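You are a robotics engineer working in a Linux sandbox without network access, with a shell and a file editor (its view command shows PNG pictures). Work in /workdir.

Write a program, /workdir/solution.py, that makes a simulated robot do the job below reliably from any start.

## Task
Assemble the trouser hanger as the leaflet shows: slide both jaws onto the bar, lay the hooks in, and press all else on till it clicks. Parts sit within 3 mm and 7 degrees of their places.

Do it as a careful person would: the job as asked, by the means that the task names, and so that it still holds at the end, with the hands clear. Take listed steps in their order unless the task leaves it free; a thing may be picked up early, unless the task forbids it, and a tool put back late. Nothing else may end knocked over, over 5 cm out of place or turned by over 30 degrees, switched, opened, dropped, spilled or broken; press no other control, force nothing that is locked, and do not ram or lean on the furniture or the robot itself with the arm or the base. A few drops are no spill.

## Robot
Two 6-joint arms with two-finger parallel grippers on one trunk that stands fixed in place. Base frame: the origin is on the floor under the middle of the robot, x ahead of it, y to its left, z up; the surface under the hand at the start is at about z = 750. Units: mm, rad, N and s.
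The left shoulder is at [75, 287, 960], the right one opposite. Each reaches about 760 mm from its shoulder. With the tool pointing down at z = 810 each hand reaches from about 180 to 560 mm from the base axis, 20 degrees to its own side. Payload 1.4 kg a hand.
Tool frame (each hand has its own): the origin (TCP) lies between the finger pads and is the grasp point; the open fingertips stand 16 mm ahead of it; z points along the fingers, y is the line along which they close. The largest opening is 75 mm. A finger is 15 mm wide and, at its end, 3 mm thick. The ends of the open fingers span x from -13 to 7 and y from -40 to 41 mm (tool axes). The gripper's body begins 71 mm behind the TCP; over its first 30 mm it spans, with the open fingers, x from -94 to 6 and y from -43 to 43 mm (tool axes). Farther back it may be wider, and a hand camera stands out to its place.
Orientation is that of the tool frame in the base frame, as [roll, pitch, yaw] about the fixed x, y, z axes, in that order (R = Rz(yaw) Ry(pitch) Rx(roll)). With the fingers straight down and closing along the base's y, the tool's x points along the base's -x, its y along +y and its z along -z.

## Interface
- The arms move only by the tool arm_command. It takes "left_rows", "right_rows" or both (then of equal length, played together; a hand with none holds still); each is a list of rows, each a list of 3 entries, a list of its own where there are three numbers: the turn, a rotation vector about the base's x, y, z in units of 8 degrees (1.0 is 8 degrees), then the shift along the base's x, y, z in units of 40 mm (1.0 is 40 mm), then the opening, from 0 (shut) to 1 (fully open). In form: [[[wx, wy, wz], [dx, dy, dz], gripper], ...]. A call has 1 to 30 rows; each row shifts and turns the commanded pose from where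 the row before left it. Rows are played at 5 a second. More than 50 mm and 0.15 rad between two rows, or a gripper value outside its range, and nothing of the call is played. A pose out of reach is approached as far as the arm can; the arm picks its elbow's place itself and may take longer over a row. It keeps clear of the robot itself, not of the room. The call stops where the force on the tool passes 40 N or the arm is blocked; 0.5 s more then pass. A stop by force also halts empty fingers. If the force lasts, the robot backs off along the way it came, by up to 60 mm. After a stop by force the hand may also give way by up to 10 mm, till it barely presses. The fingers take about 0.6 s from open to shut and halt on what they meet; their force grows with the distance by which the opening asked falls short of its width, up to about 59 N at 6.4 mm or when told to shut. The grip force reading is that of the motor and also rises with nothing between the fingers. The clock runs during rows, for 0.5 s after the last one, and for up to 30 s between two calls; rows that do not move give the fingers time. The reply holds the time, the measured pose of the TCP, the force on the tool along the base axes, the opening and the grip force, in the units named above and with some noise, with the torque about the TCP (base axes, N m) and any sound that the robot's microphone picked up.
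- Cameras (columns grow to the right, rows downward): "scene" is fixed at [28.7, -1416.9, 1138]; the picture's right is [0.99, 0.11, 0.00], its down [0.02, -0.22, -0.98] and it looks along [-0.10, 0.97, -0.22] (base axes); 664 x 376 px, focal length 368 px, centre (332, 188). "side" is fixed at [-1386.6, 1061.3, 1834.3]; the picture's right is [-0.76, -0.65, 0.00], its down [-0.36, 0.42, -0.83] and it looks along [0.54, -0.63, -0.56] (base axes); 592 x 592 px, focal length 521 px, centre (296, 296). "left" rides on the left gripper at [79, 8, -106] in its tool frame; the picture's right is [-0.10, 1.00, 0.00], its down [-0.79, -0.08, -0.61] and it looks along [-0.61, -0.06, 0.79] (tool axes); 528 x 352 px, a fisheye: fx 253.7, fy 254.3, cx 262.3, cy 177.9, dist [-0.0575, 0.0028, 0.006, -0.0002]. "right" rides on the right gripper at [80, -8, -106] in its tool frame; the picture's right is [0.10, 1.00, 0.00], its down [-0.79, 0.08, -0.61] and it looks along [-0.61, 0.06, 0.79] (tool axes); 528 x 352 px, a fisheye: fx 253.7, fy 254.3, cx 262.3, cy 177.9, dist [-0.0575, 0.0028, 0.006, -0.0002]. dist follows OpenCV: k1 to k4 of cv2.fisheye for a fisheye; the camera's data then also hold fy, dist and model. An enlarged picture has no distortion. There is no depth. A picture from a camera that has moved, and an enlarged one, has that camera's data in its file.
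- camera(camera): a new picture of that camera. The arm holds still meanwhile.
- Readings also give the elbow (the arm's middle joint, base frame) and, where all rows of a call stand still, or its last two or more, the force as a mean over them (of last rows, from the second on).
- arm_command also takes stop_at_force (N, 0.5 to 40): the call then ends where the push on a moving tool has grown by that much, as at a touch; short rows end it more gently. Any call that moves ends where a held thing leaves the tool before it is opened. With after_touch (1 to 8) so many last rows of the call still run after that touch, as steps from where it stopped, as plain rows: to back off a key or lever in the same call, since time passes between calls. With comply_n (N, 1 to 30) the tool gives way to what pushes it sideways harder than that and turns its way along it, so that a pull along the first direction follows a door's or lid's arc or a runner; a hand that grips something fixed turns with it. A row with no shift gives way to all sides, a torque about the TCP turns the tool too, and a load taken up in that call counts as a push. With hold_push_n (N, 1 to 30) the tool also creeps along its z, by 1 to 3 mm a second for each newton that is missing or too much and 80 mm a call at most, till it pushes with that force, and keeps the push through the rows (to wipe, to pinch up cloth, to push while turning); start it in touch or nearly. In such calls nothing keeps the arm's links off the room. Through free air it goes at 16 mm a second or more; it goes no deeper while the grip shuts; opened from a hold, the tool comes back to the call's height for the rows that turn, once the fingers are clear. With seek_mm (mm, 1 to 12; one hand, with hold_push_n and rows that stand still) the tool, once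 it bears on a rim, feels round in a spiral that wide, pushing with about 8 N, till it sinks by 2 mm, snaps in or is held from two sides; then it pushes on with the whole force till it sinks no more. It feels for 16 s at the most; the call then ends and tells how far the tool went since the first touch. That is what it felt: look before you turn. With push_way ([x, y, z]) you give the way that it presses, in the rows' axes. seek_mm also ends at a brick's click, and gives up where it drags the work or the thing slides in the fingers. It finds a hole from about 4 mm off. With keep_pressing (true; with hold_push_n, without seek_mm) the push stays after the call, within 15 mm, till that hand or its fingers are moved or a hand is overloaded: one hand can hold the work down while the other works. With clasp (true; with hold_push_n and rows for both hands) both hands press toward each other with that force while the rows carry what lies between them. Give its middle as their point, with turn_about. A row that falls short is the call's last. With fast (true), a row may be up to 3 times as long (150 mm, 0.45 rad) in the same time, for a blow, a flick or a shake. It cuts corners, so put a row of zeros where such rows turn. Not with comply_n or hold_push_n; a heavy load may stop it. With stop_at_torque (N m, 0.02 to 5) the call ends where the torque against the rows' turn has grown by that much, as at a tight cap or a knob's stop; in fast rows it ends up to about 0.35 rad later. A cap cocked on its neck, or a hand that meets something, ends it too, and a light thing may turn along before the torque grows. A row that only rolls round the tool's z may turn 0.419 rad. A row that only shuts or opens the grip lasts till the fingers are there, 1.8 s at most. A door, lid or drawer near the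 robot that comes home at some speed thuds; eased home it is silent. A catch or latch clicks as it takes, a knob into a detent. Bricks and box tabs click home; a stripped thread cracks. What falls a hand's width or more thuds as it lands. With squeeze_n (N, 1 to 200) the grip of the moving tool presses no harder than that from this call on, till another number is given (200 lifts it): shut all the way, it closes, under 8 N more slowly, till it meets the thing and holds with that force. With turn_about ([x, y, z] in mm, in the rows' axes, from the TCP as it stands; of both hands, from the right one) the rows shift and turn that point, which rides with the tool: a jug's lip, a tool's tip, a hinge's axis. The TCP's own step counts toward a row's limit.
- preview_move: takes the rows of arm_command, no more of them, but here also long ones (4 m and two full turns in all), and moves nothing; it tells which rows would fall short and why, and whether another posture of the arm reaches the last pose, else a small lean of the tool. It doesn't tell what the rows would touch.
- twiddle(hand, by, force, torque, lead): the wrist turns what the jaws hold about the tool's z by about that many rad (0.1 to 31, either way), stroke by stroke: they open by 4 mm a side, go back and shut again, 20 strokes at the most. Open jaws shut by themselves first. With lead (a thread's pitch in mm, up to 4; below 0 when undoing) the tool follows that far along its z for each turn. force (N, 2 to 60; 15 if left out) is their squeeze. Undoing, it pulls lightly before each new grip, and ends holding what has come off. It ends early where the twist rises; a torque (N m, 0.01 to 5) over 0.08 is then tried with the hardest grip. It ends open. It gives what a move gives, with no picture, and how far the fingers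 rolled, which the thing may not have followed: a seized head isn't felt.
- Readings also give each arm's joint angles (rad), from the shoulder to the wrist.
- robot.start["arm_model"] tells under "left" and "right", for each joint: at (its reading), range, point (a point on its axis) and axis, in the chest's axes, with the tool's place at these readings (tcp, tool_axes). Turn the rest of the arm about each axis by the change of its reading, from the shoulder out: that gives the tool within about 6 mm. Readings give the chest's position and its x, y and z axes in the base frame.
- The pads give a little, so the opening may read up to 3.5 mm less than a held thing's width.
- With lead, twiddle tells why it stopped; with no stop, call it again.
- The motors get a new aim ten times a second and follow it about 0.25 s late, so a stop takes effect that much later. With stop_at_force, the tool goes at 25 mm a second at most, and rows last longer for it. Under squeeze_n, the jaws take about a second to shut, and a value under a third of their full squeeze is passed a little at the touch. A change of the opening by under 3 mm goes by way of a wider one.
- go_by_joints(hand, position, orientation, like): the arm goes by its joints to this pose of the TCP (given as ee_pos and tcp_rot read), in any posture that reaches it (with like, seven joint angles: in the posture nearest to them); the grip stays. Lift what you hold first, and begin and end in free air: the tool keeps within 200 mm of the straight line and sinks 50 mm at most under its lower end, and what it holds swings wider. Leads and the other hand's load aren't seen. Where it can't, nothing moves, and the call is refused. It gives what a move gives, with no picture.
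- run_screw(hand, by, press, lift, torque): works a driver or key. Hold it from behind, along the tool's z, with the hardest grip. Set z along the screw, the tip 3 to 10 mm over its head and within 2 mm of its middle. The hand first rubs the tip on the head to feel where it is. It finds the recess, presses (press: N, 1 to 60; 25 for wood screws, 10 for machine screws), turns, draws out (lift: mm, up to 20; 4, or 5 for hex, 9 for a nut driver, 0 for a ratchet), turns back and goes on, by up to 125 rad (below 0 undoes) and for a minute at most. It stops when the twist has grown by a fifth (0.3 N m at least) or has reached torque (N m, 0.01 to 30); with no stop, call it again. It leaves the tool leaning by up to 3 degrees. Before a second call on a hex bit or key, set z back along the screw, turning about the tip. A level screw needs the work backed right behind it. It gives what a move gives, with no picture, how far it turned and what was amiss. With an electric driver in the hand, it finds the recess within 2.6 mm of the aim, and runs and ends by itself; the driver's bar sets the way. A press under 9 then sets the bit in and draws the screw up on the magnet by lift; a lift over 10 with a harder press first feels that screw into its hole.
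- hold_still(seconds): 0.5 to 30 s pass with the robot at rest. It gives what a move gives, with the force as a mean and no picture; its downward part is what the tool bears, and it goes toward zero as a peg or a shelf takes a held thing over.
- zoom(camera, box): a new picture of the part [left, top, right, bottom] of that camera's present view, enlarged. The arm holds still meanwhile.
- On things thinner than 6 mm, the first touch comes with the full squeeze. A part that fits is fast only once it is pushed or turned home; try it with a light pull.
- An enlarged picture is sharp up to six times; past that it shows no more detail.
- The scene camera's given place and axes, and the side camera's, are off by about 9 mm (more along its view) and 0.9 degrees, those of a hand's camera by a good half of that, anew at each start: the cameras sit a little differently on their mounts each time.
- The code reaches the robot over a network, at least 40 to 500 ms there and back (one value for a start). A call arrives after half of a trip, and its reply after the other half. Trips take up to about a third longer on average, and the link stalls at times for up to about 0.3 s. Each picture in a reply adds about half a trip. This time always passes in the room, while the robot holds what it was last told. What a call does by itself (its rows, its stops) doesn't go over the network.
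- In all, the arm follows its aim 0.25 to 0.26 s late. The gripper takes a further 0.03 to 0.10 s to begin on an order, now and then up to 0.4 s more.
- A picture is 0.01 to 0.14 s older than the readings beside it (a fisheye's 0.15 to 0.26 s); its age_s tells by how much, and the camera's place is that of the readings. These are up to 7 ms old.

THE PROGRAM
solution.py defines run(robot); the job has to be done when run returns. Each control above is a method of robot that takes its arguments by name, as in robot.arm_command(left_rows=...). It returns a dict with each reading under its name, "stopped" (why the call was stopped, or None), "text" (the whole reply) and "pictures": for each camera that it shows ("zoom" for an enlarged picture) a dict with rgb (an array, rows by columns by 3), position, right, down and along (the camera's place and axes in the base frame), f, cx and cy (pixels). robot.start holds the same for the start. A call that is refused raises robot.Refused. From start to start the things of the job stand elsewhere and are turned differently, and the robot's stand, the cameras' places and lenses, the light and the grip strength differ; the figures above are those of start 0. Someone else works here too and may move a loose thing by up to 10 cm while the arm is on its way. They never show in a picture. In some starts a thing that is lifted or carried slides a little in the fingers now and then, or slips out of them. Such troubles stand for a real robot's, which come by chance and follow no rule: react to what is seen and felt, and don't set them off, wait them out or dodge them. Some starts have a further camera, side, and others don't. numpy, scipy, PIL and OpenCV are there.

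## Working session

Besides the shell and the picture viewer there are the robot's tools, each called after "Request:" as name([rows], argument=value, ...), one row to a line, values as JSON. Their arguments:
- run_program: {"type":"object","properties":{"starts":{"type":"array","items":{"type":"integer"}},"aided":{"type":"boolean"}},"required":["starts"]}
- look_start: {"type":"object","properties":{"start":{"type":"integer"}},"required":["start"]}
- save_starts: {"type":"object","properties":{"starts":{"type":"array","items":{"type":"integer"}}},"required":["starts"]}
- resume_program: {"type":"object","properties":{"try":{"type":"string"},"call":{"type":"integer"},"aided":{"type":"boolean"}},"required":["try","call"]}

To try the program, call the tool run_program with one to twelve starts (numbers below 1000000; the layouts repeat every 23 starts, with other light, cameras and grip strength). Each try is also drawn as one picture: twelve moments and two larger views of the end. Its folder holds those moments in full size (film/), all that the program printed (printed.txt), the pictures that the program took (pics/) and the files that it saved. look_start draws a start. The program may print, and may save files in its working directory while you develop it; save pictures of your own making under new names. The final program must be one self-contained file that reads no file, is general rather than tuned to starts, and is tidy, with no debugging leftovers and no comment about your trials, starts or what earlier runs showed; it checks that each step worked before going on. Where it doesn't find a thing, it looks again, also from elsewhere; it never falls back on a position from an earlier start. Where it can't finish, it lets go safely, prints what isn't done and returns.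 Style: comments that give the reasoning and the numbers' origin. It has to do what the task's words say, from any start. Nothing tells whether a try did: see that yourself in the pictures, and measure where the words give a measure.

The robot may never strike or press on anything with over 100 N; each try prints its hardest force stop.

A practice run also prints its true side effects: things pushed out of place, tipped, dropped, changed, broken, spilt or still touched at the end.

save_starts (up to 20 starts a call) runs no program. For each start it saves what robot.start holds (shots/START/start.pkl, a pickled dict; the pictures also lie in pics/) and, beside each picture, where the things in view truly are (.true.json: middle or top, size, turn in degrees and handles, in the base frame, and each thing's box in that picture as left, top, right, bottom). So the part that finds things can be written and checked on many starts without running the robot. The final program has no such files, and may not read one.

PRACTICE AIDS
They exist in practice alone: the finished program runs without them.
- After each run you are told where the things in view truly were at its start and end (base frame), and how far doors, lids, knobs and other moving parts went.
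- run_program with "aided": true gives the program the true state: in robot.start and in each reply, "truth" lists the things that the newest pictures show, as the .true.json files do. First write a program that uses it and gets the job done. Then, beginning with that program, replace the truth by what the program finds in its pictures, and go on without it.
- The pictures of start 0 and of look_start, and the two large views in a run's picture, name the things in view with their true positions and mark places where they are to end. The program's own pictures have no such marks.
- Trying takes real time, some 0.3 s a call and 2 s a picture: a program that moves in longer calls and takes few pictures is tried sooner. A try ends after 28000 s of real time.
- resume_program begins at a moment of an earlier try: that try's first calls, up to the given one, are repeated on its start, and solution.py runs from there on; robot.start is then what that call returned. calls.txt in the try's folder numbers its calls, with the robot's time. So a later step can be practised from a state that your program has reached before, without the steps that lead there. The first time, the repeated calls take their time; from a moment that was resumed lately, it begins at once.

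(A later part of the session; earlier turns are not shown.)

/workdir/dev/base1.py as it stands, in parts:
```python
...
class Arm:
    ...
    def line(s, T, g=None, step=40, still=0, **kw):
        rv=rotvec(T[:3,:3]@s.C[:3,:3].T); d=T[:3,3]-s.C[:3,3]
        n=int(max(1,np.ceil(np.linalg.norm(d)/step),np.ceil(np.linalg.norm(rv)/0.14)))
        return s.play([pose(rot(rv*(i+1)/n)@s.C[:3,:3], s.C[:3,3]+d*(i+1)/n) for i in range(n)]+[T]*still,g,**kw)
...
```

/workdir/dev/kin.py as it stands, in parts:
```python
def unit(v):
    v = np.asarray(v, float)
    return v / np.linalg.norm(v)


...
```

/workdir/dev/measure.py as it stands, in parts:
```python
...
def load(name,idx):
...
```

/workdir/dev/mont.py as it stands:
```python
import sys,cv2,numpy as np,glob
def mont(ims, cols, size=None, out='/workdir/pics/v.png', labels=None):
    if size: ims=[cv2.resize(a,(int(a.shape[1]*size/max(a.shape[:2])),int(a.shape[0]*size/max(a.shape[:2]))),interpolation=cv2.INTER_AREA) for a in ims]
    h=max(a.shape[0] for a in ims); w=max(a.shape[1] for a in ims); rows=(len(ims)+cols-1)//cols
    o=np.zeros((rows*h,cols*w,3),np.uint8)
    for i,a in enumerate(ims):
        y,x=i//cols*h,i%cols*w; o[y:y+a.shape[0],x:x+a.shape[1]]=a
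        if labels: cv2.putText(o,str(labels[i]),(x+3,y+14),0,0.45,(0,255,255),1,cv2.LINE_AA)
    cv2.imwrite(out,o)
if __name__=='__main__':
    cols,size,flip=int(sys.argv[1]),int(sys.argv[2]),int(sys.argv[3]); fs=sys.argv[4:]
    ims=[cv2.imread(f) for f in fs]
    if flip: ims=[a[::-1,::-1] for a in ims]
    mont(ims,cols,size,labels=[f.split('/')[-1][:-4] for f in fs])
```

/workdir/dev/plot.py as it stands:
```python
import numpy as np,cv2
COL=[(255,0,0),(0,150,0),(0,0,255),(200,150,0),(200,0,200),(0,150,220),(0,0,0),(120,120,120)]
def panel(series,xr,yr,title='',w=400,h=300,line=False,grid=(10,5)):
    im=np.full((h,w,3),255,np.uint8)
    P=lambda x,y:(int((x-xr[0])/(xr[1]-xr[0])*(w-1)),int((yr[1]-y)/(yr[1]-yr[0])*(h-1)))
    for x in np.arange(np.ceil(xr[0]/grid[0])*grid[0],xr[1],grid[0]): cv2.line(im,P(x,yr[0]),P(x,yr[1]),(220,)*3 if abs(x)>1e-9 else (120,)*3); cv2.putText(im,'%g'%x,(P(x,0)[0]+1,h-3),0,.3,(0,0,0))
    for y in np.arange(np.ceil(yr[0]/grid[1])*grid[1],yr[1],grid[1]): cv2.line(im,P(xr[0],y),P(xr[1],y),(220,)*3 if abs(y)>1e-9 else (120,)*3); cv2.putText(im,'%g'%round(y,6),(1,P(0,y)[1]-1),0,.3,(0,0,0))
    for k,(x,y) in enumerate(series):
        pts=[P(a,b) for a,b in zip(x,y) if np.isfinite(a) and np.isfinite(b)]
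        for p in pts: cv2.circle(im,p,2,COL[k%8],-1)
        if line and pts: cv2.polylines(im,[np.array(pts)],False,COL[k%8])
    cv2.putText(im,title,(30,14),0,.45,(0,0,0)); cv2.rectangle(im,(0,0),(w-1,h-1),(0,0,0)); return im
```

```bash
cd /workdir; cat dev/models0.py dev/lib.py; cat dev/par.json
```

```text
# parametric models for measuring
PAR={}; BUILD={}
def model(name,**par):
    def deco(f): PAR[name]=dict(par); BUILD[name]=f; return f
    return deco
class NS:
    def __init__(s,d): s.__dict__.update(d)
@model('jaw',y1=30,t=3,to=10,ti=7.5,zi=9,zr=11.5,rw=2.5,rx=12,rz=15,p0=13.2,p1=17.5,pw=4,pz=19.5,q0=14.3,q1=16.5,qw=2,top=23,sx=14,sw=1.5,sy=-23,sl=6.5,py=-50,ox=14,oy=10,ix=11.5,iy=7.5,ph=5,r=0.3)
def _(p):
    P=[box(-18,18,p.y1-92,p.y1,0,p.t),box(-18,18,p.ti,p.to,p.t,p.zi),box(-18,18,-p.to,-p.ti,p.t,p.zi),box(-18,18,-p.to,p.to,p.zi,p.zr),box(-p.rx,p.rx,-p.rw,p.rw,p.zr,p.rz)]
    P+=pair(box(p.p0,p.p1,-p.pw,p.pw,p.zr,p.pz)+rect(p.q0,p.q1,-p.qw,p.qw,p.top))
    P+=pair(box(p.ix,p.ox,p.py-p.iy,p.py+p.iy,p.t,p.ph))+[box(-p.ox,p.ox,p.py+p.iy,p.py+p.oy,p.t,p.ph),box(-p.ox,p.ox,p.py-p.oy,p.py-p.iy,p.t,p.ph)]
    return P,pair(rect(p.sx-p.sw,p.sx+p.sw,p.sy-p.sl,p.sy+p.sl,p.t)),'blue'
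@model('frame',h=12,sx=7,y0=-20,x1=12,y1=11,x2=55,w2=9,fl=2,sy=7,yw=12,nx=14,ny=44,cx=4,tx=8,ty=20,lx=16.5,ly=41,w3=8.5,z3=1.5,z4=10.5,x3=90,bw=7,b0=3.5,b1=8.5,x4=160,ew=3.5,e0=5,e1=7,hx=153,hr=3,pr=2.6,pz=16,pr2=1.8,top=19,r=0.4)
def _(p):
    P=pair(prism([(p.sx,p.y0),(p.x1,p.y0),(p.x2,-p.w2),(p.x2,p.w2),(p.nx,p.y1),(p.sx,p.y1)],0,p.h))+[box(-p.sx,p.sx,p.y0,p.sy,0,p.fl),box(-p.sx,p.sx,p.sy,p.yw,0,p.h),box(-p.tx,p.tx,p.yw,p.ny,0,p.fl)]
    P+=pair(box(p.tx,p.nx,p.y1,p.ty,0,p.h))+pair(box(p.cx,p.nx,p.ty,p.ny,0,p.h))+pair(box(p.nx,p.lx,p.ly,p.ny,0,p.h))
    P+=pair(box(p.x2,p.x3,-p.w3,p.w3,p.z3,p.z4))+pair(box(p.x3,p.x4,-p.bw,p.bw,p.b0,p.b1)+[(166,y,z) for y in(-p.ew,p.ew) for z in(p.e0,p.e1)])
    P+=[circle(0,0,p.pr,p.fl,16)+circle(0,0,p.pr,p.pz,16)+circle(0,0,p.pr2,p.top,16)]
    return P,pair(circle(p.hx,0,p.hr,p.b1,16)),'white'
@model('lever',y1=30,z0=4,z1=7.6,ex=10,ey=22,n1=4.6,nw=12.5,n2=-10,ww=12.3,w0=-35,w1=-42,fw=16,f1=-58,fx=12,r=0.3)
def _(p):
    sym=lambda o:prism(o+[(-x,y) for x,y in o],p.z0,p.z1)
    return [sym([(p.ex,p.y1),(17,p.ey),(17,p.n1)]),sym([(p.nw,p.n1),(p.nw,-p.n1)]),sym([(17,-p.n1),(17,p.n2)]),sym([(p.ww,p.n2),(p.ww,p.w0)]),sym([(p.ww,p.w0),(p.fw,p.w1),(p.fw,p.f1),(p.fx,p.y1-92)])],[],'white'
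@model('cover',x=17.5,y=13.5,z=10.5,top=13,i=14.7,c=2,j=16,r=0.5)
def _(p): return [box(-p.x,p.x,-p.y,p.y,p.z,p.top)]+pair(box(p.i,p.x,-p.y,p.y,p.c,p.z)+rect(p.j,p.x,-p.y,p.y,0)),[],'white'
@model('stop',x=8,y=10,z=9,top=14,i=7.5,c=2,j=9,r=0.6)
def _(p):
    leg=box(-p.x,p.x,p.i,p.y,p.c,p.z)+rect(-p.x,p.x,p.j,p.y,0)
    return [box(-p.x,p.x,-p.y,p.y,p.z,p.top),leg,[(x,-y,z) for x,y,z in leg]],[],'grey'
@model('pad',x=11,y=7,top=8,c=1.2,d=1,r=0.1)
def _(p): return [box(-p.x,p.x,-p.y,p.y,p.c,p.top)+rect(p.d-p.x,p.x-p.d,p.d-p.y,p.y-p.d,0)],[],'black'
@model('button',x=11,top=10,r=0.6)
def _(p): return [circle(0,0,p.x,0,48)+circle(0,0,p.x,p.top,48)],[],'red'
@model('spring',x=14.3,y=6,t=1.2,z1=18.6,x2=13.2,z2=19.7,x3=6.8,z3=20.7,top=21,r=0.0)
def _(p):
    o=[(p.x,0),(p.x,p.z1),(p.x2,p.z2),(p.x3,p.z3),(0,p.top)]; i=[(p.x-p.t,0),(p.x-p.t,p.z1-.5),(p.x2-.5,p.z2-p.t+.05),(p.x3-.1,p.z3-p.t),(0,p.top-p.t)]
    return sum((pair([(x,y,z) for x,z in o[k:k+2]+i[k:k+2] for y in(-p.y,p.y)]) for k in range(4)),[]),[],'any'
def band(line,w,z1):
    line=np.array(line,float); t=np.gradient(line,axis=0); t/=np.linalg.norm(t,axis=1,keepdims=True); n=t[:,::-1]*[1,-1]*w/2
    P=[prism([*(line+n)[k:k+2],*(line-n)[k:k+2]],0,z1) for k in range(len(line)-1)]
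    return P+[circle(*c,w/2,0,16)+circle(*c,w/2,z1,16) for c in line[[0,-1]]]
def arc(y,R,a0,a1,n): return [(R*math.cos(a),y+R*math.sin(a)) for a in np.radians(np.linspace(a0,a1,n))]
@model('large',R=24,w=8,cy=87.5,end=195,z1=10,sw=3.5,hw=7,h0=13.4,h1=20.4,z0=3.8,yb=48,a1=0.6,a2=2.7,a3=6.2,a4=11,a5=16.3,r=0.0)
def _(p):
    line=[(0,p.yb),(p.a1,52.5),(p.a2,57),(p.a3,61.5),(p.a4,65.7),(p.a5,70)]+arc(p.cy,p.R,-33,p.end,20)
    return band(line,p.w,p.z1)+[box(-p.sw,p.sw,p.h1,p.yb,p.z0,p.z1),box(-p.hw,p.hw,p.h0,p.h1,p.z0,p.z1)],[],'grey'
@model('small',R=14,w=8,cy=-46,end=390,z1=11.6,sw=7,y1=8,y2=-21,y3=-27,z0=3.4,hr=3.1,a0=0,a1=-3,a2=-7.5,r=0.0)
def _(p):
    line=[(p.a0,-26),(p.a1,-30),(p.a2,-34)]+arc(p.cy,p.R,142,p.end,16)
    return band(line,p.w,p.z1)+[box(-p.sw,p.sw,p.y2,p.y1,p.z0,p.z1),box(-p.sw,p.sw,p.y3,p.y2,0,p.z1)],[circle(0,0,p.hr,p.z1,20)],'grey'
def make(name,par=None):
    par=par or PAR[name]; P,H,c=BUILD[name](NS(par)); return Shape(P,H,par['r'],c)
def corners(name,par):
    P,H,c=BUILD[name](NS(par)); return np.vstack([np.array(q,float) for q in list(P)+list(H)])
@model('fingers',w=45,xb0=6,xf0=-6,t0=2.3,xb1=6,xf1=-24,t1=6,u1=8,xb2=6,xf2=-45,t2=13,u2=18,xb3=6,xf3=-70,t3=20,u3=26,g=0,r=0.5)
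def _(p):
    h=p.w/2+p.g
    sec=lambda z,xb,xf,t,u:[(xb,h,z),(xf,h,z),(xb,h+t,z),(xf,h+u,z)]
    S=[sec(16,p.xb0,p.xf0,p.t0,p.t0),sec(-4,p.xb1,p.xf1,p.t1,p.u1),sec(-24,p.xb2,p.xf2,p.t2,p.u2),sec(-44,p.xb3,p.xf3,p.t3,p.u3)]
    P=[a+b for a,b in zip(S,S[1:])]
    return P+[[(x,-y,z) for x,y,z in q] for q in P],[],'black'
import sys,os,json,glob; sys.path.insert(0,'/workdir/dev')
from mont import mont
from plot import panel
from scipy.spatial import ConvexHull
for _f in ('head','kin','vis','models0'): exec(open(f'/workdir/dev/{_f}.py').read())
def campose(c): return pose(Rotation.from_matrix(np.array([c['right'],c['down'],c['along']]).T).as_matrix(),c['position'])
def draw(view,bodies,up=1,flip=True,crop=False,only=None):
    im=cv2.resize(view.rgb[:,:,::-1],None,fx=up,fy=up,interpolation=cv2.INTER_CUBIC); allp=[]
    for b in (only or bodies):
        e=visible_edges(view,b,bodies,3000)
        if not len(e['points']): continue
        off,st,pm=match_edges(view,b,e,0.4); ok=(st>0.15)&(np.abs(off)<3*np.hypot(.08,.35/pm))
        P=view.project(e['points'])*up; allp.append(P)
        for p,o in zip(P,ok): cv2.circle(im,(int((p[0]-.5)*16),int((p[1]-.5)*16)),14,(0,255,0) if o else (0,0,255),-1,cv2.LINE_AA,4)
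    if crop and allp:
        P=np.vstack(allp); lo=np.maximum(P.min(0)-15,0).astype(int); hi=(P.max(0)+15).astype(int); im=im[lo[1]:hi[1],lo[0]:hi[0]]
    return np.ascontiguousarray(im[::-1,::-1]) if flip else im
if os.path.exists('/workdir/dev/par.json'):
    for _k,_v in json.load(open('/workdir/dev/par.json')).items(): PAR[_k].update({a:b for a,b in _v.items() if a in PAR[_k]})
def true_pose(t,shape):
    T=flat(*t['centre'][:2],np.radians(t['yaw']),750); return T@pose(p=[-shape.middle[0],-shape.middle[1],0])
KIND={'white hanger frame':'frame','large grey hook':'large','small grey hook':'small','blue hanger jaw':'jaw','white neck cover':'cover','red size button':'button','black grip pad':'pad','white hanger lever':'lever','wide steel spring':'spring','grey end stop':'stop'}
def truth_of(s):
    T={}
    for f in glob.glob(f'/workdir/shots/{s}/pics/*.true.json'):
        for t in json.load(open(f))['things']:
            if t['name'] in KIND: T[(t['name'],tuple(t['centre']))]=t
    return list(T.values())
def loadpic(f):
    c=json.load(open(f[:-4]+'.json')); c['rgb']=cv2.imread(f)[:,:,::-1].copy(); return c
{"jaw": {"y1": 29.978206564888065, "t": 2.5054659995387643, "to": 9.960868405913622, "ti": 6.619239660229017, "zi": 9.122650366763594, "zr": 11.592939783562793, "rw": 2.477008619434774, "rx": 11.92136954224181, "rz": 14.588707977345654, "p0": 13.209676740346948, "p1": 18.055462671531266, "pw": 3.961026770772794, "pz": 19.794280189423233, "q0": 14.743950738200313, "q1": 18.03127788317022, "qw": 2.225091597749484, "top": 22.638241674878504, "sx": 13.706182574355902, "sw": 1.3763889577787218, "sy": -24.024379968805103, "sl": 6.657080300266948, "py": -51.98652648256102, "ox": 13.929825776834832, "oy": 9.995965422804042, "ix": 11.549581432837002, "iy": 7.55287783026543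, "ph": 5.014834790330739, "r": 0.086839023052018}, "lever": {"y1": 30.11263291134355, "z0": 3.883423734296692, "z1": 7.6, "ex": 9.942475353757478, "ey": 22.11895103181994, "n1": 4.6350857043185565, "nw": 12.59668590150205, "n2": -12.063158401181555, "ww": 12.58768935324001, "w0": -33.82865173131482, "w1": -41.763196749423386, "fw": 16.983873066192785, "f1": -57.72978534183866, "fx": 12.81439053566202, "r": 0.0025132985393729323}, "cover": {"x": 17.5, "y": 13.473473469179826, "z": 10.753426303241266, "top": 12.990063904472198, "i": 14.454741414951048, "c": 2.1754860127964286, "j": 15.802647915976335, "r": 0.2199726927502841}, "frame": {"h": 11.829774006925094, "sx": 7.350254741407369, "y0": -20.00778550302236, "x1": 14.08459828971722, "y1": 12.975114211085478, "x2": 51.868813568864084, "w2": 8.031731074491283, "fl": 2.349095446802706, "sy": 8.329423624261803, "yw": 14.080590915338234, "nx": 14.089811221800883, "ny": 44.074377679467354, "cx": 3.8600334557608007, "tx": 7.33687424792935, "ty": 22.35179143434885, "lx": 17.01273632274807, "ly": 41.1533624502681, "w3": 8.035798098852382, "z3": 2.2951089279514223, "z4": 9.716095356344262, "x3": 90, "bw": 6.0394998629135666, "b0": 3.574933062238603, "b1": 8.525939640374569, "x4": 160, "ew": 3, "e0": 4.83, "e1": 6.762, "hx": 153, "hr": 2.6, "pr": 2.5116, "pz": 15.456, "pr2": 1.7408045936959748, "top": 19.08223119860267, "r": 0.2842128034284036}, "button": {"x": 11, "top": 9.745127228201815, "r": 0.4053292028772169}, "large": {"R": 24, "w": 8.157691263146413, "cy": 86.78581788125052, "end": 194.9590026830083, "z1": 10.45523976047141, "sw": 3.4662312784618865, "hw": 6.963069890146525, "h0": 13.296034021730682, "h1": 20.934025057333383, "z0": 3.782608790046445, "yb": 49.35765093017423, "a1": 0.08064848841171499, "a2": 1.7809914224919343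, "a3": 5.5323621324139145, "a4": 11.515628935392035, "a5": 17.145967019637705, "r": 0.0}, "small": {"R": 14, "w": 8.141269031619169, "cy": -45.99538126780672, "end": 379.84064611630635, "z1": 10.934479223315673, "sw": 6.951655582841491, "y1": 7.9103269317866145, "y2": -20.649185541567405, "y3": -27.941879781899427, "z0": 2.5527276798219614, "hr": 3.096313271424679, "a0": 0.11369878089523743, "a1": -2.0302313268159726, "a2": -7.188821737644848, "r": 0.0}, "spring": {"x": 14.3, "y": 6, "t": 1.2, "z1": 17.405738569329262, "x2": 13.584901008464682, "z2": 19.48241390313941, "x3": 6.8, "z3": 20.841361546391788, "top": 20.818015732791622, "r": 0.0}}
```

```bash
cd /workdir; cat dev/armerr.py dev/measure.py dev/measure2.py dev/wide.py dev/mont.py dev/plot.py dev/lay.py; echo ------; cat solution.py | sed -n '130,260p'
```

```text
exec(open('/workdir/dev/lib.py').read())
from scipy.optimize import least_squares
st=pickle.load(open('shots/2/start.pkl','rb')); O=pickle.load(open('/tmp/wide.pkl','rb'))
for side in('left','right'):
    k=Kinematics(st['arm_model'][side],np.array([0,0,960.])); mount=inv(k.tool0)@campose(st['pictures'][side])
    D=[(k.inverse(o['read']@inv(mount)),o['true']) for o in O if o['side']==side and o['good']>0.4 and o['C'][0,0]<1]
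    def lever(q):
        T,J=k.forward(q,True); g=T[:3,:3]@[-30,0,-100]; Jg=J[:3]+np.cross(J[3:].T,g).T; return -Jg[2]/400
    for label,sig in (('offs+mount',[.05]*6+[5]*3+[.01]*3+[1e-6]*6+[1e-3]*3+[1e-6]*3),('+sag',[.05]*6+[5]*3+[.01]*3+[.05]*6+[1e-3]*3+[1e-6]*3),('+base',[.05]*6+[5]*3+[.03]*3+[.05]*6+[5]*3+[.01]*3)):
        sig=np.array(sig)
        def res(x):
            r=[]
            for q,T in D:
                P=nudge(np.eye(4),k.points[0],x[18:24])@k.forward(q+x[:6]+x[12:18]*lever(q))@nudge(mount,np.zeros(3),x[6:12]); r.append(np.r_[T[:3,3]-P[:3,3],np.degrees(rotvec(T[:3,:3]@P[:3,:3].T))])
            return np.array(r)
        s=least_squares(lambda u:np.r_[(res(u*sig)/[1,1,1,.25,.25,.25]).ravel(),u],np.zeros(24),loss='soft_l1'); x=s.x*sig
        print(side,len(D),label,'rms',res(x).std(0),'\n  off',np.degrees(x[:6]),'mount',x[6:9],np.degrees(x[9:12]),'sag',np.degrees(x[12:18]),'base',x[18:21],np.degrees(x[21:]))
exec(open('/workdir/dev/lib.py').read())
S=pickle.load(open('runs/005_start2/data.pkl','rb'))['shots']
def measure(name,items,fixed=(),its=(1,1,1,.7,.7,.5,.5,.4,.4)):
    par=dict(PAR[name]); keys=[k for k in par if k not in fixed]; p0=dict(par)
    for reach in its:
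        shape=make(name,par); n=len(keys); A=np.zeros((n,n)); g=np.zeros(n); c0=corners(name,par)
        dC=np.array([(corners(name,{**par,k:par[k]+1e-3})-c0)/1e-3 for k in keys]); res=[]
        for v,b in items:
            b.shape=shape; b.slack=[20,20,10,3,3,5]
            fit(v,[b],reaches=(reach,reach)); e=b.edges
            ix=shape.index[e['index']]; dP=dC[:,ix[:,0].astype(int)]*(1-ix[:,2:3])+dC[:,ix[:,1].astype(int)]*ix[:,2:3]
            loc=e['across']@b.T[:3,:3]; Jp=np.einsum('knj,nj->nk',dP,loc)
            if 'r' in keys:
                cor=(shape.n1+shape.n2)[e['index']]/(1+shape.cosine[e['index'],None]); cr=cor/np.linalg.norm(cor,axis=1,keepdims=True)
                Jp[:,keys.index('r')]=np.sum((np.where(e['outline'][:,None],loc,cr)-cor)*loc,1)
            Jb=e['J'][:,6:12]; w=e['strength']/(1+(e['offset']/(0.5*reach))**2)**2/e['noise']**2/6
            Hb=np.linalg.inv((Jb.T*w)@Jb+np.diag([1e-3]*3+[100]*3)); X=(Jp.T*w)@Jb
            A+=(Jp.T*w)@Jp-X@Hb@X.T; g+=Jp.T@(w*e['offset'])-X@Hb@(Jb.T@(w*e['offset'])); res.append(e['good'].mean())
        d=np.linalg.solve(A+np.diag([0.02 if k=='end' else 30 if k=='r' else 1 for k in keys]),g)
        for k,x in zip(keys,d): par[k]+=float(np.clip(x,-3*reach,3*reach))
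        par['r']=max(par['r'],0)
    sd=np.sqrt(np.diag(np.linalg.inv(A+np.eye(n)*1)))
    print(name,' '.join(f"{k}={par[k]:.2f}"+('?' if s>0.2 else '') for k,s in zip(keys,sd)),np.array(res))
    return par
def load(name,idx):
    items=[]; shape=make(name)
    for i in idx:
        s=S[i]; v=View(s['zoom'],campose(s['zoom'])); b=Body(shape,true_pose(s['truth'],shape),[20,20,10,3,3,5])
        best=None
        for dz in (0,8,16,-8):
            b.T=pose(p=[0,0,dz])@true_pose(s['truth'],shape); search(v,b,[b],30,(-6,-3,0,3,6)); sc=search(v,b,[b],5,(-2,0,2))
            if best is None or sc>best[0]: best=(sc,b.T.copy())
        b.T=best[1]; fit(v,[b],reaches=(3,3,2,2)); items.append((v,b))
    return items
SETS=dict(jaw=(range(7),()),lever=(range(7,12),('z1',)),cover=(range(12,17),('x',)),stop=(range(17,21),('x',)),large=(range(22,29),('R','r')),frame=(range(29,36),('x3','x4','ew','e0','e1','hx','hr')),small=(range(36,40),('R','r')),pad=(range(41,48),('x','r')),button=(range(48,55),('x',)),spring=(range(55,58),('x','t','r','x3','y')))
if __name__=='__main__':
    ims=[]; out=json.load(open('dev/par.json')) if os.path.exists('dev/par.json') else {}
    for name in sys.argv[2:]:
        items=load(name,SETS[name][0]); out[name]=measure(name,items,SETS[name][1]); sh=make(name,out[name]); print('   size',sh.high-sh.low)
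        ims+=[draw(v,[b],2,crop=True) for v,b in items[::2][:int(sys.argv[1])]]
    json.dump(out,open('dev/par_new.json','w')); mont(ims,4,400)
exec(open('/workdir/dev/measure.py').read().split("if __name__")[0].replace("b.shape=shape; b.slack=[20,20,10,3,3,5]","shape=make(name,{**par,'w':b.w}) if name=='fingers' else shape; b.shape=shape"))
items=[]; sh=make('frame')
for i,t in((62,None),(65,1),(66,1),(67,1),(68,1),(34,None)):
    s=S[i]; t=dict(centre=[454,-29],yaw=-105) if t else s['truth']; v=View(s['zoom'],campose(s['zoom'])); b=Body(sh,true_pose(t,sh),[20,20,10,2,2,5]); b.T[2,3]+=5
    b.pivot=np.array([130,0,6.]) if i>60 else sh.middle; search(v,b,[b],20,(-4,-2,0,2,4)); fit(v,[b],reaches=(3,3,2,2,1,1)); items.append((v,b))
items+=load('frame',range(29,34))
out=json.load(open('dev/par.json')); free=('x4','ew','e0','e1','hx','hr')
out['frame']=measure('frame',items,[k for k in PAR['frame'] if k not in free],its=(2,2,1.5,1,1,.7,.5,.4)); ims=[draw(v,[b],1) for v,b in items[:2]]
items=[]; nom=[]
for run in('010_start2','010_start8'):
    for s in pickle.load(open(f'runs/{run}/data.pkl','rb'))['shots']:
        if s['name'] in('own','other') and s['w']>5:
            v=View(s['zoom'],campose(s['zoom'])); T=s.get('TL',s['T']); b=Body(make('fingers',{**PAR['fingers'],'w':s['w']}),T,[9,9,9,.1,.1,.3] if s['name']=='own' else [20,20,20,1,1,1],pivot=[0,0,10]); b.w=s['w']
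            search(v,b,[b],12 if s['name']=='own' else 45); fit(v,[b],reaches=(4,3,3,2,2)); items.append((v,b)); nom.append(T)
out['fingers']=measure('fingers',items,('w','xb0','r'),its=(3,3,2,2,1.5,1,1,.7,.5,.5))
for (v,b),T in list(zip(items,nom))[:6]+list(zip(items,nom))[11:17]: D=inv(T)@b.T; print(b.w,D[:3,3],np.degrees(rotvec(D[:3,:3])))
ims+=[draw(v,[b],1) for v,b in [items[i] for i in(0,5,6,7,8,10)]]; mont(ims,4,400); json.dump(out,open('dev/par_new.json','w'))
exec(open('/workdir/dev/lib.py').read())
st=pickle.load(open('shots/2/start.pkl','rb')); SH={k:make(k) for k in PAR}; tr=truth_of(2)
out=[]; ims=[]
for f in sorted(glob.glob('runs/004_start2/pics/*left.png')+glob.glob('runs/004_start2/pics/*right.png')):
    side=f.split('_')[-1][:-4]; c=loadpic(f); v=View(c,campose(c)); T0=v.T.copy()
    B=[Body(SH[KIND[t['name']]],true_pose(t,SH[KIND[t['name']]]),[.4,.4,0,0,0,.3]) for t in tr]
    # coarse: search camera rotation on colour likeness
    E=[visible_edges(v,b,[b],150) for b in B]
    P=np.vstack([e['points'][e['outline']]-1.5*e['across'][e['outline']] for e in E]); Q=np.vstack([e['points'][e['outline']]+2.5*e['across'][e['outline']] for e in E])
    like=cv2.GaussianBlur((np.maximum(likeness(v.image,'white'),likeness(v.image,'blue'))).astype(np.float32),(0,0),1.5)
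    from scipy.optimize import differential_evolution
    def cost(x):
        v.T=nudge(T0,np.zeros(3),x); return -(v.sample(v.project(P)[None],like)-v.sample(v.project(Q)[None],like)).mean()
    r=differential_evolution(cost,[(-25,25)]*3+[(-.1,.1)]*3,popsize=10,maxiter=50,seed=0,polish=False); cost(r.x)
    C=fit(v,B,[20,20,20,5,5,5],reaches=(4,3,2,1.5,1,1),focus=v.T[:3,3].copy())
    g=np.concatenate([b.edges['good'] for b in B]); sd=np.sqrt(np.diag(C))[:6]
    out.append(dict(side=side,read=T0,true=v.T,good=g.mean(),C=C[:6,:6]))
    if len(out)%3==0: print(f[-13:],'%.2f'%g.mean(),v.T[:3,3]-T0[:3,3],np.degrees(rotvec(v.T[:3,:3]@T0[:3,:3].T)),sd[:3],np.degrees(sd[3:]))
pickle.dump(out,open('/tmp/wide.pkl','wb'))
import sys,cv2,numpy as np,glob
def mont(ims, cols, size=None, out='/workdir/pics/v.png', labels=None):
    if size: ims=[cv2.resize(a,(int(a.shape[1]*size/max(a.shape[:2])),int(a.shape[0]*size/max(a.shape[:2]))),interpolation=cv2.INTER_AREA) for a in ims]
    h=max(a.shape[0] for a in ims); w=max(a.shape[1] for a in ims); rows=(len(ims)+cols-1)//cols
    o=np.zeros((rows*h,cols*w,3),np.uint8)
    for i,a in enumerate(ims):
        y,x=i//cols*h,i%cols*w; o[y:y+a.shape[0],x:x+a.shape[1]]=a
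        if labels: cv2.putText(o,str(labels[i]),(x+3,y+14),0,0.45,(0,255,255),1,cv2.LINE_AA)
    cv2.imwrite(out,o)
if __name__=='__main__':
    cols,size,flip=int(sys.argv[1]),int(sys.argv[2]),int(sys.argv[3]); fs=sys.argv[4:]
    ims=[cv2.imread(f) for f in fs]
    if flip: ims=[a[::-1,::-1] for a in ims]
    mont(ims,cols,size,labels=[f.split('/')[-1][:-4] for f in fs])
import numpy as np,cv2
COL=[(255,0,0),(0,150,0),(0,0,255),(200,150,0),(200,0,200),(0,150,220),(0,0,0),(120,120,120)]
def panel(series,xr,yr,title='',w=400,h=300,line=False,grid=(10,5)):
    im=np.full((h,w,3),255,np.uint8)
    P=lambda x,y:(int((x-xr[0])/(xr[1]-xr[0])*(w-1)),int((yr[1]-y)/(yr[1]-yr[0])*(h-1)))
    for x in np.arange(np.ceil(xr[0]/grid[0])*grid[0],xr[1],grid[0]): cv2.line(im,P(x,yr[0]),P(x,yr[1]),(220,)*3 if abs(x)>1e-9 else (120,)*3); cv2.putText(im,'%g'%x,(P(x,0)[0]+1,h-3),0,.3,(0,0,0))
    for y in np.arange(np.ceil(yr[0]/grid[1])*grid[1],yr[1],grid[1]): cv2.line(im,P(xr[0],y),P(xr[1],y),(220,)*3 if abs(y)>1e-9 else (120,)*3); cv2.putText(im,'%g'%round(y,6),(1,P(0,y)[1]-1),0,.3,(0,0,0))
    for k,(x,y) in enumerate(series):
        pts=[P(a,b) for a,b in zip(x,y) if np.isfinite(a) and np.isfinite(b)]
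        for p in pts: cv2.circle(im,p,2,COL[k%8],-1)
        if line and pts: cv2.polylines(im,[np.array(pts)],False,COL[k%8])
    cv2.putText(im,title,(30,14),0,.45,(0,0,0)); cv2.rectangle(im,(0,0),(w-1,h-1),(0,0,0)); return im
import json,glob,numpy as np,cv2,pickle,sys
sys.path.insert(0,'dev'); from mont import mont
ims=[]
for s in range(12):
    T={}
    for f in glob.glob(f'shots/{s}/pics/*.true.json'):
        for t in json.load(open(f))['things']: T[(t['name'],tuple(t.get('centre',t.get('top'))))]=t
    st=pickle.load(open(f'shots/{s}/start.pkl','rb'))
    im=np.full((330,600,3),255,np.uint8); k=0.45
    P=lambda x,y:(int(300-y*k),int(330-(x-150)*k))
    for (n,c),t in T.items():
        a=np.radians(t.get('yaw',0)); sx,sy=t.get('size',[5,5])[:2]; ('size' in t or print(t))
        pts=[P(c[0]+u*sx/2*np.cos(a)-v*sy/2*np.sin(a),c[1]+u*sx/2*np.sin(a)+v*sy/2*np.cos(a)) for u,v in((1,1),(-1,1),(-1,-1),(1,-1))]
        cv2.polylines(im,[np.array(pts)],True,(0,0,0),1); cv2.line(im,P(*c[:2]),P(c[0]-sy*.8*np.sin(a),c[1]+sy*.8*np.cos(a)),(0,0,255))
        cv2.putText(im,n.split()[-1][:4],P(*c[:2]),0,.35,(200,0,0))
    for y in(300,-300): cv2.circle(im,P(60,y),int(560*k),(0,180,0))
    ims.append(im)
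    fr=[t for t in T.values() if 'frame' in t['name']][0]
    print(s,len(T),fr['centre'],fr['yaw'],st['left_ee_pos'],st['right_ee_pos'],list(st['pictures']),st['pictures']['left']['f'])
mont(ims,3,labels=range(12))
------
    h = min(175,max(40,rad/np.linalg.norm(v)*c['f'])); u=np.clip(u,h,[528-h,352-h])
    return a.robot.zoom(camera=a.side, box=[int(round(b)) for b in (*(u-h),*(u+h))])
def run(robot):
    rng=np.random.default_rng(0); shots=[]
    things=robot.start['truth']; A={s:Arm(robot,s) for s in('left','right')}
    try:
      for side in ('left','right'):
        a=A[side]; sh=a.k.points[0]
        for g in (1,.66,.33,0):
            a.line(pose(DOWN,[330,sh[1],900]),g=g,still=4)
            for name,z in (('own',robot.zoom(camera=side,box=[140,0,390,250])['pictures']['zoom']),):
                shots.append(dict(name=name,side=side,T=a.T,w=a.w,zoom=z))
        t=min([t for t in things if 'jaw' in t['name']],key=lambda t:np.hypot(t['centre'][0]-sh[0],t['centre'][1]-sh[1])); c=np.array(t['centre'])
        q0=a.ik(pose(DOWN,c+[-15,0,60]))
        if q0 is None: continue
        a.joints(q0,g=1,still=3)
        def snap(**kw):
            r=zoom_at(a,c,58); T1=a.T; z=r['pictures']['zoom']; a.T=pose(Rotation.from_matrix(np.array([z['right'],z['down'],z['along']]).T).as_matrix(),z['position'])@inv(a.mount); a.q=a.k.inverse(a.T); shots.append(dict(name='track',truth=t,side=side,T=a.T,T1=T1,q=a.q,qc=a.k.inverse(a.C),zoom=r['pictures']['zoom'],**kw))
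        q0=a.q.copy(); a.joints(q0,still=1); snap(kind='start')
        for d in list(range(6,31,3))+list(range(24,-31,-6))+list(range(-27,10,6)):
            a.joints(q0+np.array([0,0,0,d,d,d])/1000); snap(kind='ramp')
        a.joints(a.q.copy()); snap(kind='start')
        band=np.array([9,25,16,17,13,16])/1000
        for i in range(44):
            q=a.q.copy(); sg=np.where(rng.random(6)<0.5+(q0-q)*10,1,-1) if i%2==0 else sg
            P=sg*band*rng.uniform(1.3,3.0,6)*[0,0,0,1,1,1]
            if i>=32: P=np.array([0,[40,44,48,52,-60,-64][i%6],0,0,0,0])/1000
            a.play([a.k.forward(q+P),a.k.forward(q)]); snap(kind='pulse',A=P)
        a.line(pose(DOWN,[300,sh[1],950]))
      L,R=A['left'],A['right']
      R.joints(R.ik(pose(Rz(80)@Ry(-50)@DOWN,[340,-80,990])))
      for yaw in (0,-45,-90,-135,45):
          L.joints(L.ik(pose(Rz(yaw)@DOWN,[350,50,860])),g=0.6,still=3)
          R.take(L.r); r=zoom_at(R,[350,50,880],65); shots.append(dict(name='other',side='right',T=R.T,TL=L.T,w=L.w,zoom=r['pictures']['zoom']))
          if yaw in(0,-90): shots.append(dict(name='scene',TL=L.T,zoom=robot.zoom(camera='scene',box=[410,40,560,210])['pictures']['zoom'])); shots.append(dict(name='scene',TL=L.T,zoom=robot.camera(camera='right')['pictures']['right']))
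      L.line(pose(DOWN,[300,300,950]))
      R.joints(R.ik(pose(Ry(-40)@DOWN,[560,-180,990])),still=3)
      shots.append(dict(name='leaf',zoom=robot.camera(camera='right')['pictures']['right']))
      shots.append(dict(name='leaf',zoom=robot.zoom(camera='right',box=[170,20,370,220])['pictures']['zoom']))
    finally:
      pickle.dump(dict(shots=shots,log=LOG,start=robot.start),open('data.pkl','wb'))
```

View /workdir/runs/003_start0/pics/010_zoom.png

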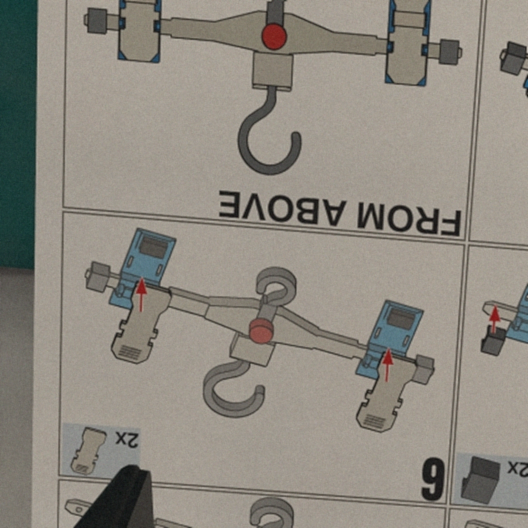

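View /workdir/start0/pics/000_side.png

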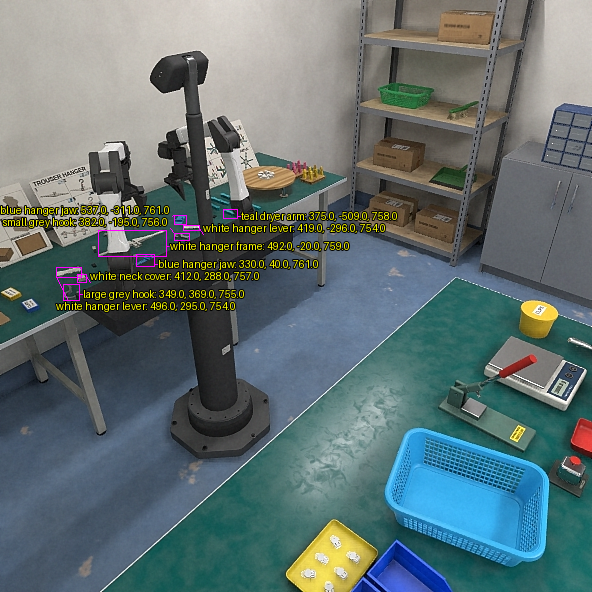

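```bash
cd /workdir; cat > /tmp/a.py <<'E'
exec(open('/workdir/dev/lib.py').read())
ims=[]
for run in('010_start2','010_start8'):
    S=[s for s in pickle.load(open(f'runs/{run}/data.pkl','rb'))['shots'] if s['name']=='leaf']
    ims+=[s['zoom']['rgb'][::-1,::-1,::-1] for s in S[1:]]
ims+=[cv2.imread('runs/003_start0/pics/013_zoom.png')[::-1,::-1]]
mont(ims,3)
E
python3 /tmp/a.py; ls runs/003_start0/pics
```

```text
000_left.json
000_left.png
000_right.json
000_right.png
000_scene.json
000_scene.png
000_side.json
000_side.png
003_right.json
003_right.png
004_zoom.json
004_zoom.png
005_zoom.json
005_zoom.png
007_zoom.json
007_zoom.png
008_zoom.json
008_zoom.png
009_zoom.json
009_zoom.png
010_zoom.json
010_zoom.png
011_zoom.json
011_zoom.png
012_zoom.json
012_zoom.png
013_zoom.json
013_zoom.png
```

View /workdir/pics/v.png

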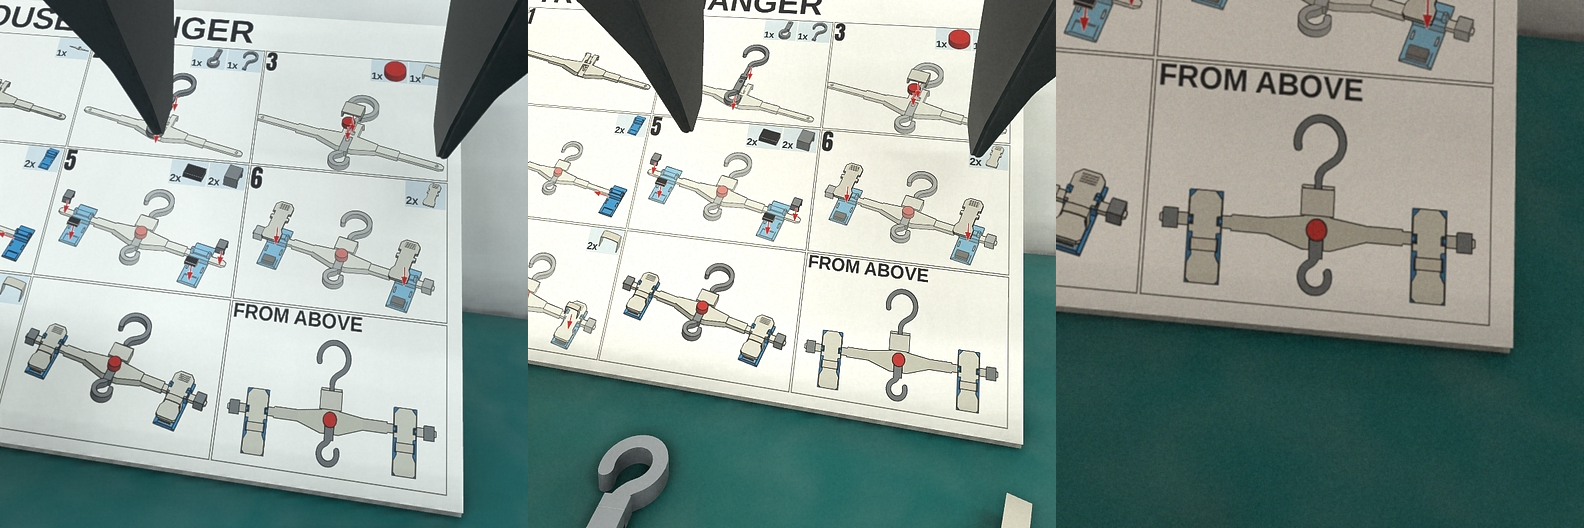

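```bash
cd /workdir; cat > /tmp/a.py <<'E'
exec(open('/workdir/dev/lib.py').read())
ims=[]
for run in('010_start2',):
    S=[s for s in pickle.load(open(f'runs/{run}/data.pkl','rb'))['shots'] if s['name']=='leaf']
    ims+=[np.ascontiguousarray(s['zoom']['rgb'][::-1,::-1,::-1]) for s in S[1:]]
ims+=[np.ascontiguousarray(cv2.imread('runs/003_start0/pics/013_zoom.png')[::-1,::-1])]
out=[]
for im,C in zip(ims,([(232,301),(447,325),(446,494),(212,459)],[(102,61),(437,87),(434,325),(84,293)])):
    C=np.array(C,float); g=im.mean(2).astype(np.float32); L=[]
    for a,b in zip(C,np.roll(C,-1,0)):
        t=np.linspace(.05,.95,60)[:,None]; n=unit((b-a)[::-1]*[1,-1]); o=np.linspace(-1.6,1.6,33)
        P=(a+(b-a)*t)[:,None]+o[None,:,None]*n
        pr=cv2.remap(cv2.GaussianBlur(g,(0,0),.6),P.astype(np.float32),None,cv2.INTER_CUBIC); Q=a+(b-a)*t+o[pr.argmin(1)][:,None]*n
        vx,vy,x,y=cv2.fitLine(Q.astype(np.float32),cv2.DIST_HUBER,0,.01,.01).ravel(); L.append(np.cross([x,y,1],[x+vx,y+vy,1]))
    C2=np.array([np.cross(L[i-1],L[i]) for i in range(4)]); C2=C2[:,:2]/C2[:,2:]; print(C2)
    H=cv2.getPerspectiveTransform(C2.astype(np.float32),np.float32([(0,0),(1500,0),(1500,1100),(0,1100)]))
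    w=cv2.warpPerspective(im,H,(1500,1100),flags=cv2.INTER_CUBIC)[440:1080]
    for x in range(0,1500,10): cv2.line(w,(x,150),(x,160 if x%50 else 175),(0,0,255))
    for x in range(0,1500,50): cv2.putText(w,str(x),(x-12,145),0,.35,(0,0,255))
    out.append(w)
mont(out,1)
E
python3 /tmp/a.py
```

```text
[[232.24 300.73]
 [446.46 325.2 ]
 [445.94 494.84]
 [210.66 459.34]]
[[100.56  59.2 ]
 [436.5   86.91]
 [432.72 325.  ]
 [ 83.91 292.88]]
```

View /workdir/pics/v.png

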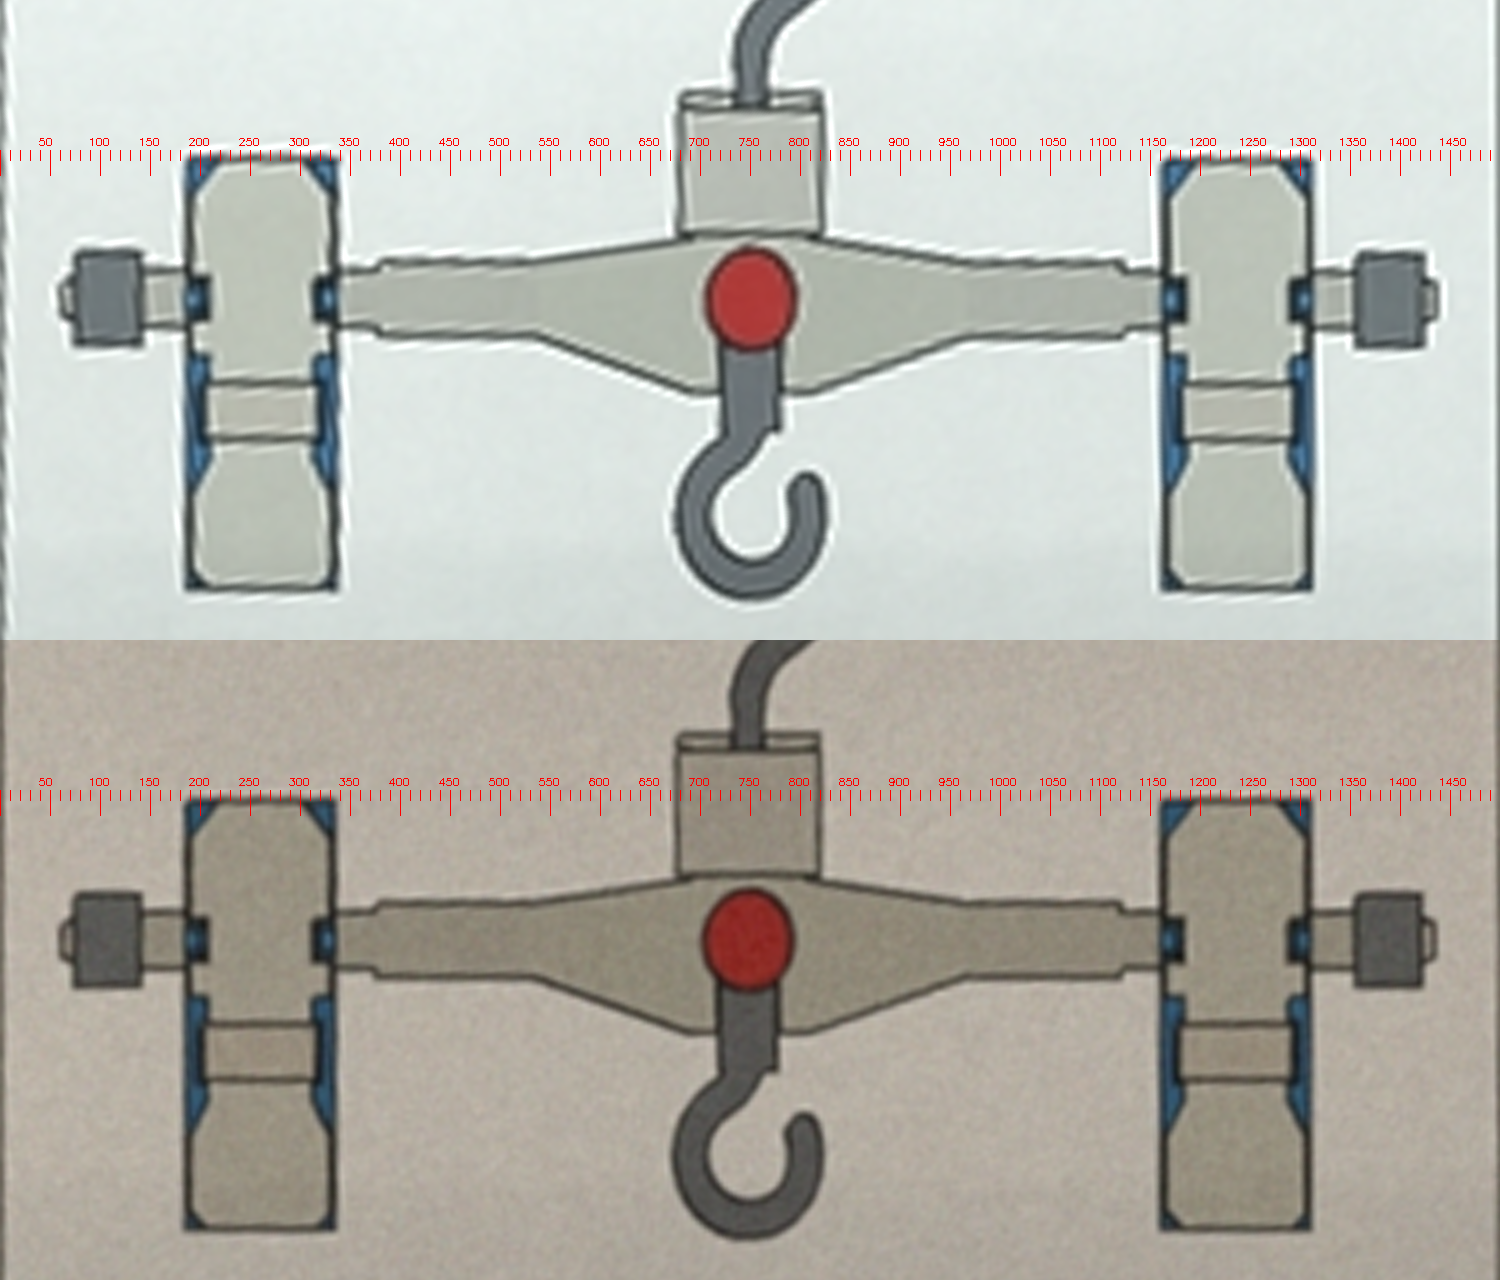

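```bash
cd /workdir; python3 dev/mont.py 4 400 0 shots/{0,1,2,3,4,5,6,7,8,9,10,11}/pics/*_right.png
```

```text
(no output)
```

View /workdir/pics/v.png

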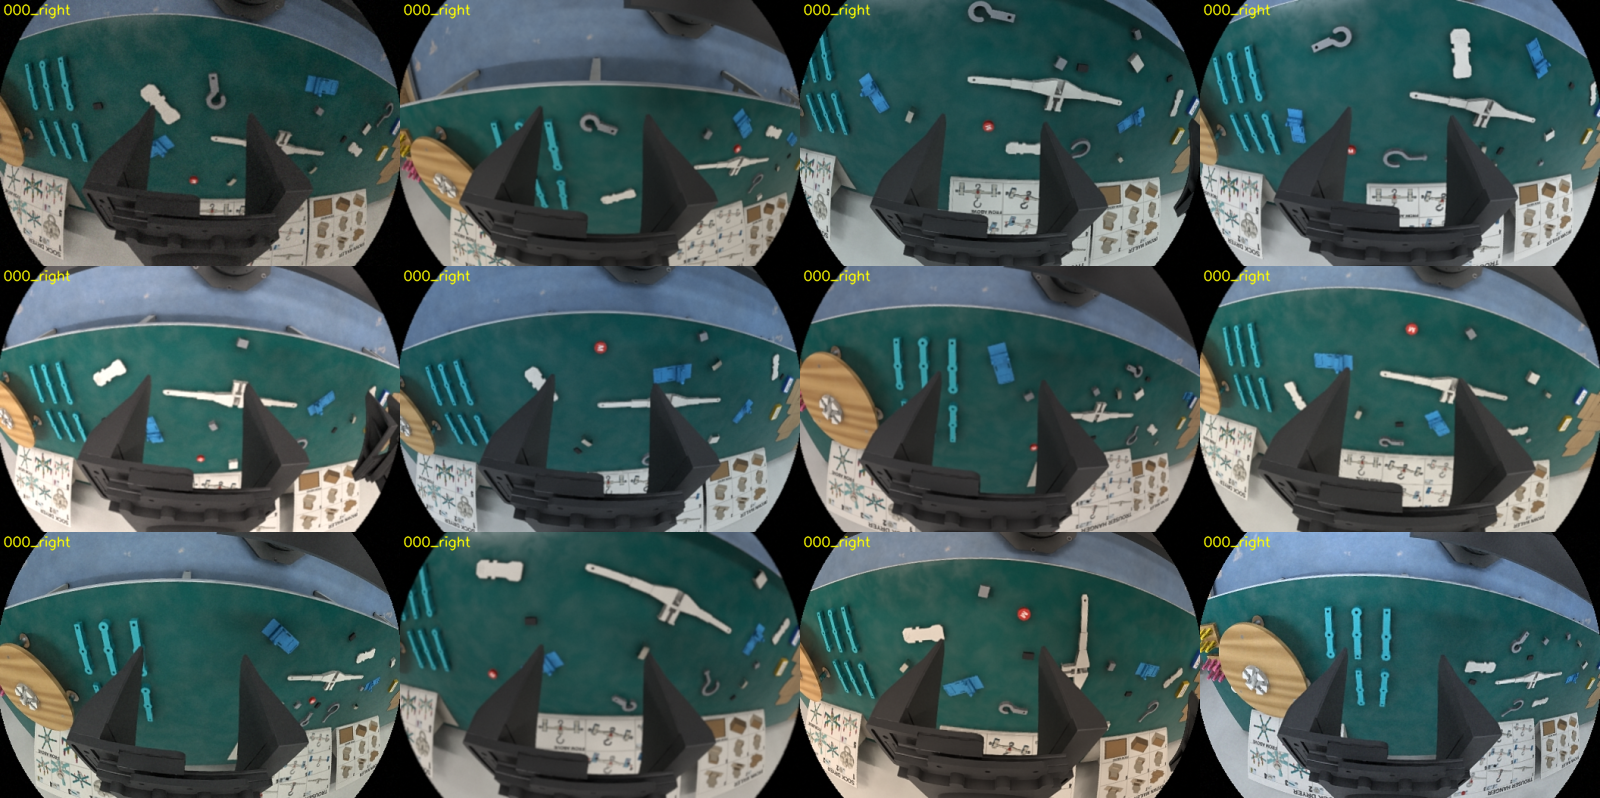

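```bash
cd /workdir; cat > /tmp/a.py <<'E'
exec(open('/workdir/dev/lib.py').read())
S=pickle.load(open(f'runs/010_start8/data.pkl','rb'))['shots']
own=[s for s in S if s['name']=='own']; oth=[s for s in S if s['name']=='other']
g=lambda s:(255*(s['zoom']['rgb'][:,:,::-1]/255.)**0.6).astype(np.uint8)
print([s['w'] for s in own+oth]); print(json.load(open('dev/par_new.json'))['fingers'])
mont([g(s) for s in (own[0],own[2],own[3],oth[0],oth[2],oth[3])],3)
E
python3 /tmp/a.py
```

```text
[75.0, 49.9, 25.1, 0.0, 75.0, 49.9, 25.1, 0.0, 45.1, 45.1, 45.1, 45.1, 45.1]
{'w': 45, 'xb0': 6, 'xf0': -5.779021430343428, 't0': 2.5166362217055345, 'xb1': 5.8404024383781294, 'xf1': -23.037664509200482, 't1': 5.710983586997419, 'u1': 6.4668045075469225, 'xb2': 7.092734538650188, 'xf2': -38.89242185949256, 't2': 10.253026657744414, 'u2': 18.48578042557989, 'xb3': 6.126579809931864, 'xf3': -65.51285477323054, 't3': 19.20631217379063, 'u3': 26.685645591980983, 'g': -0.15565650081808738, 'r': 0.5}
```

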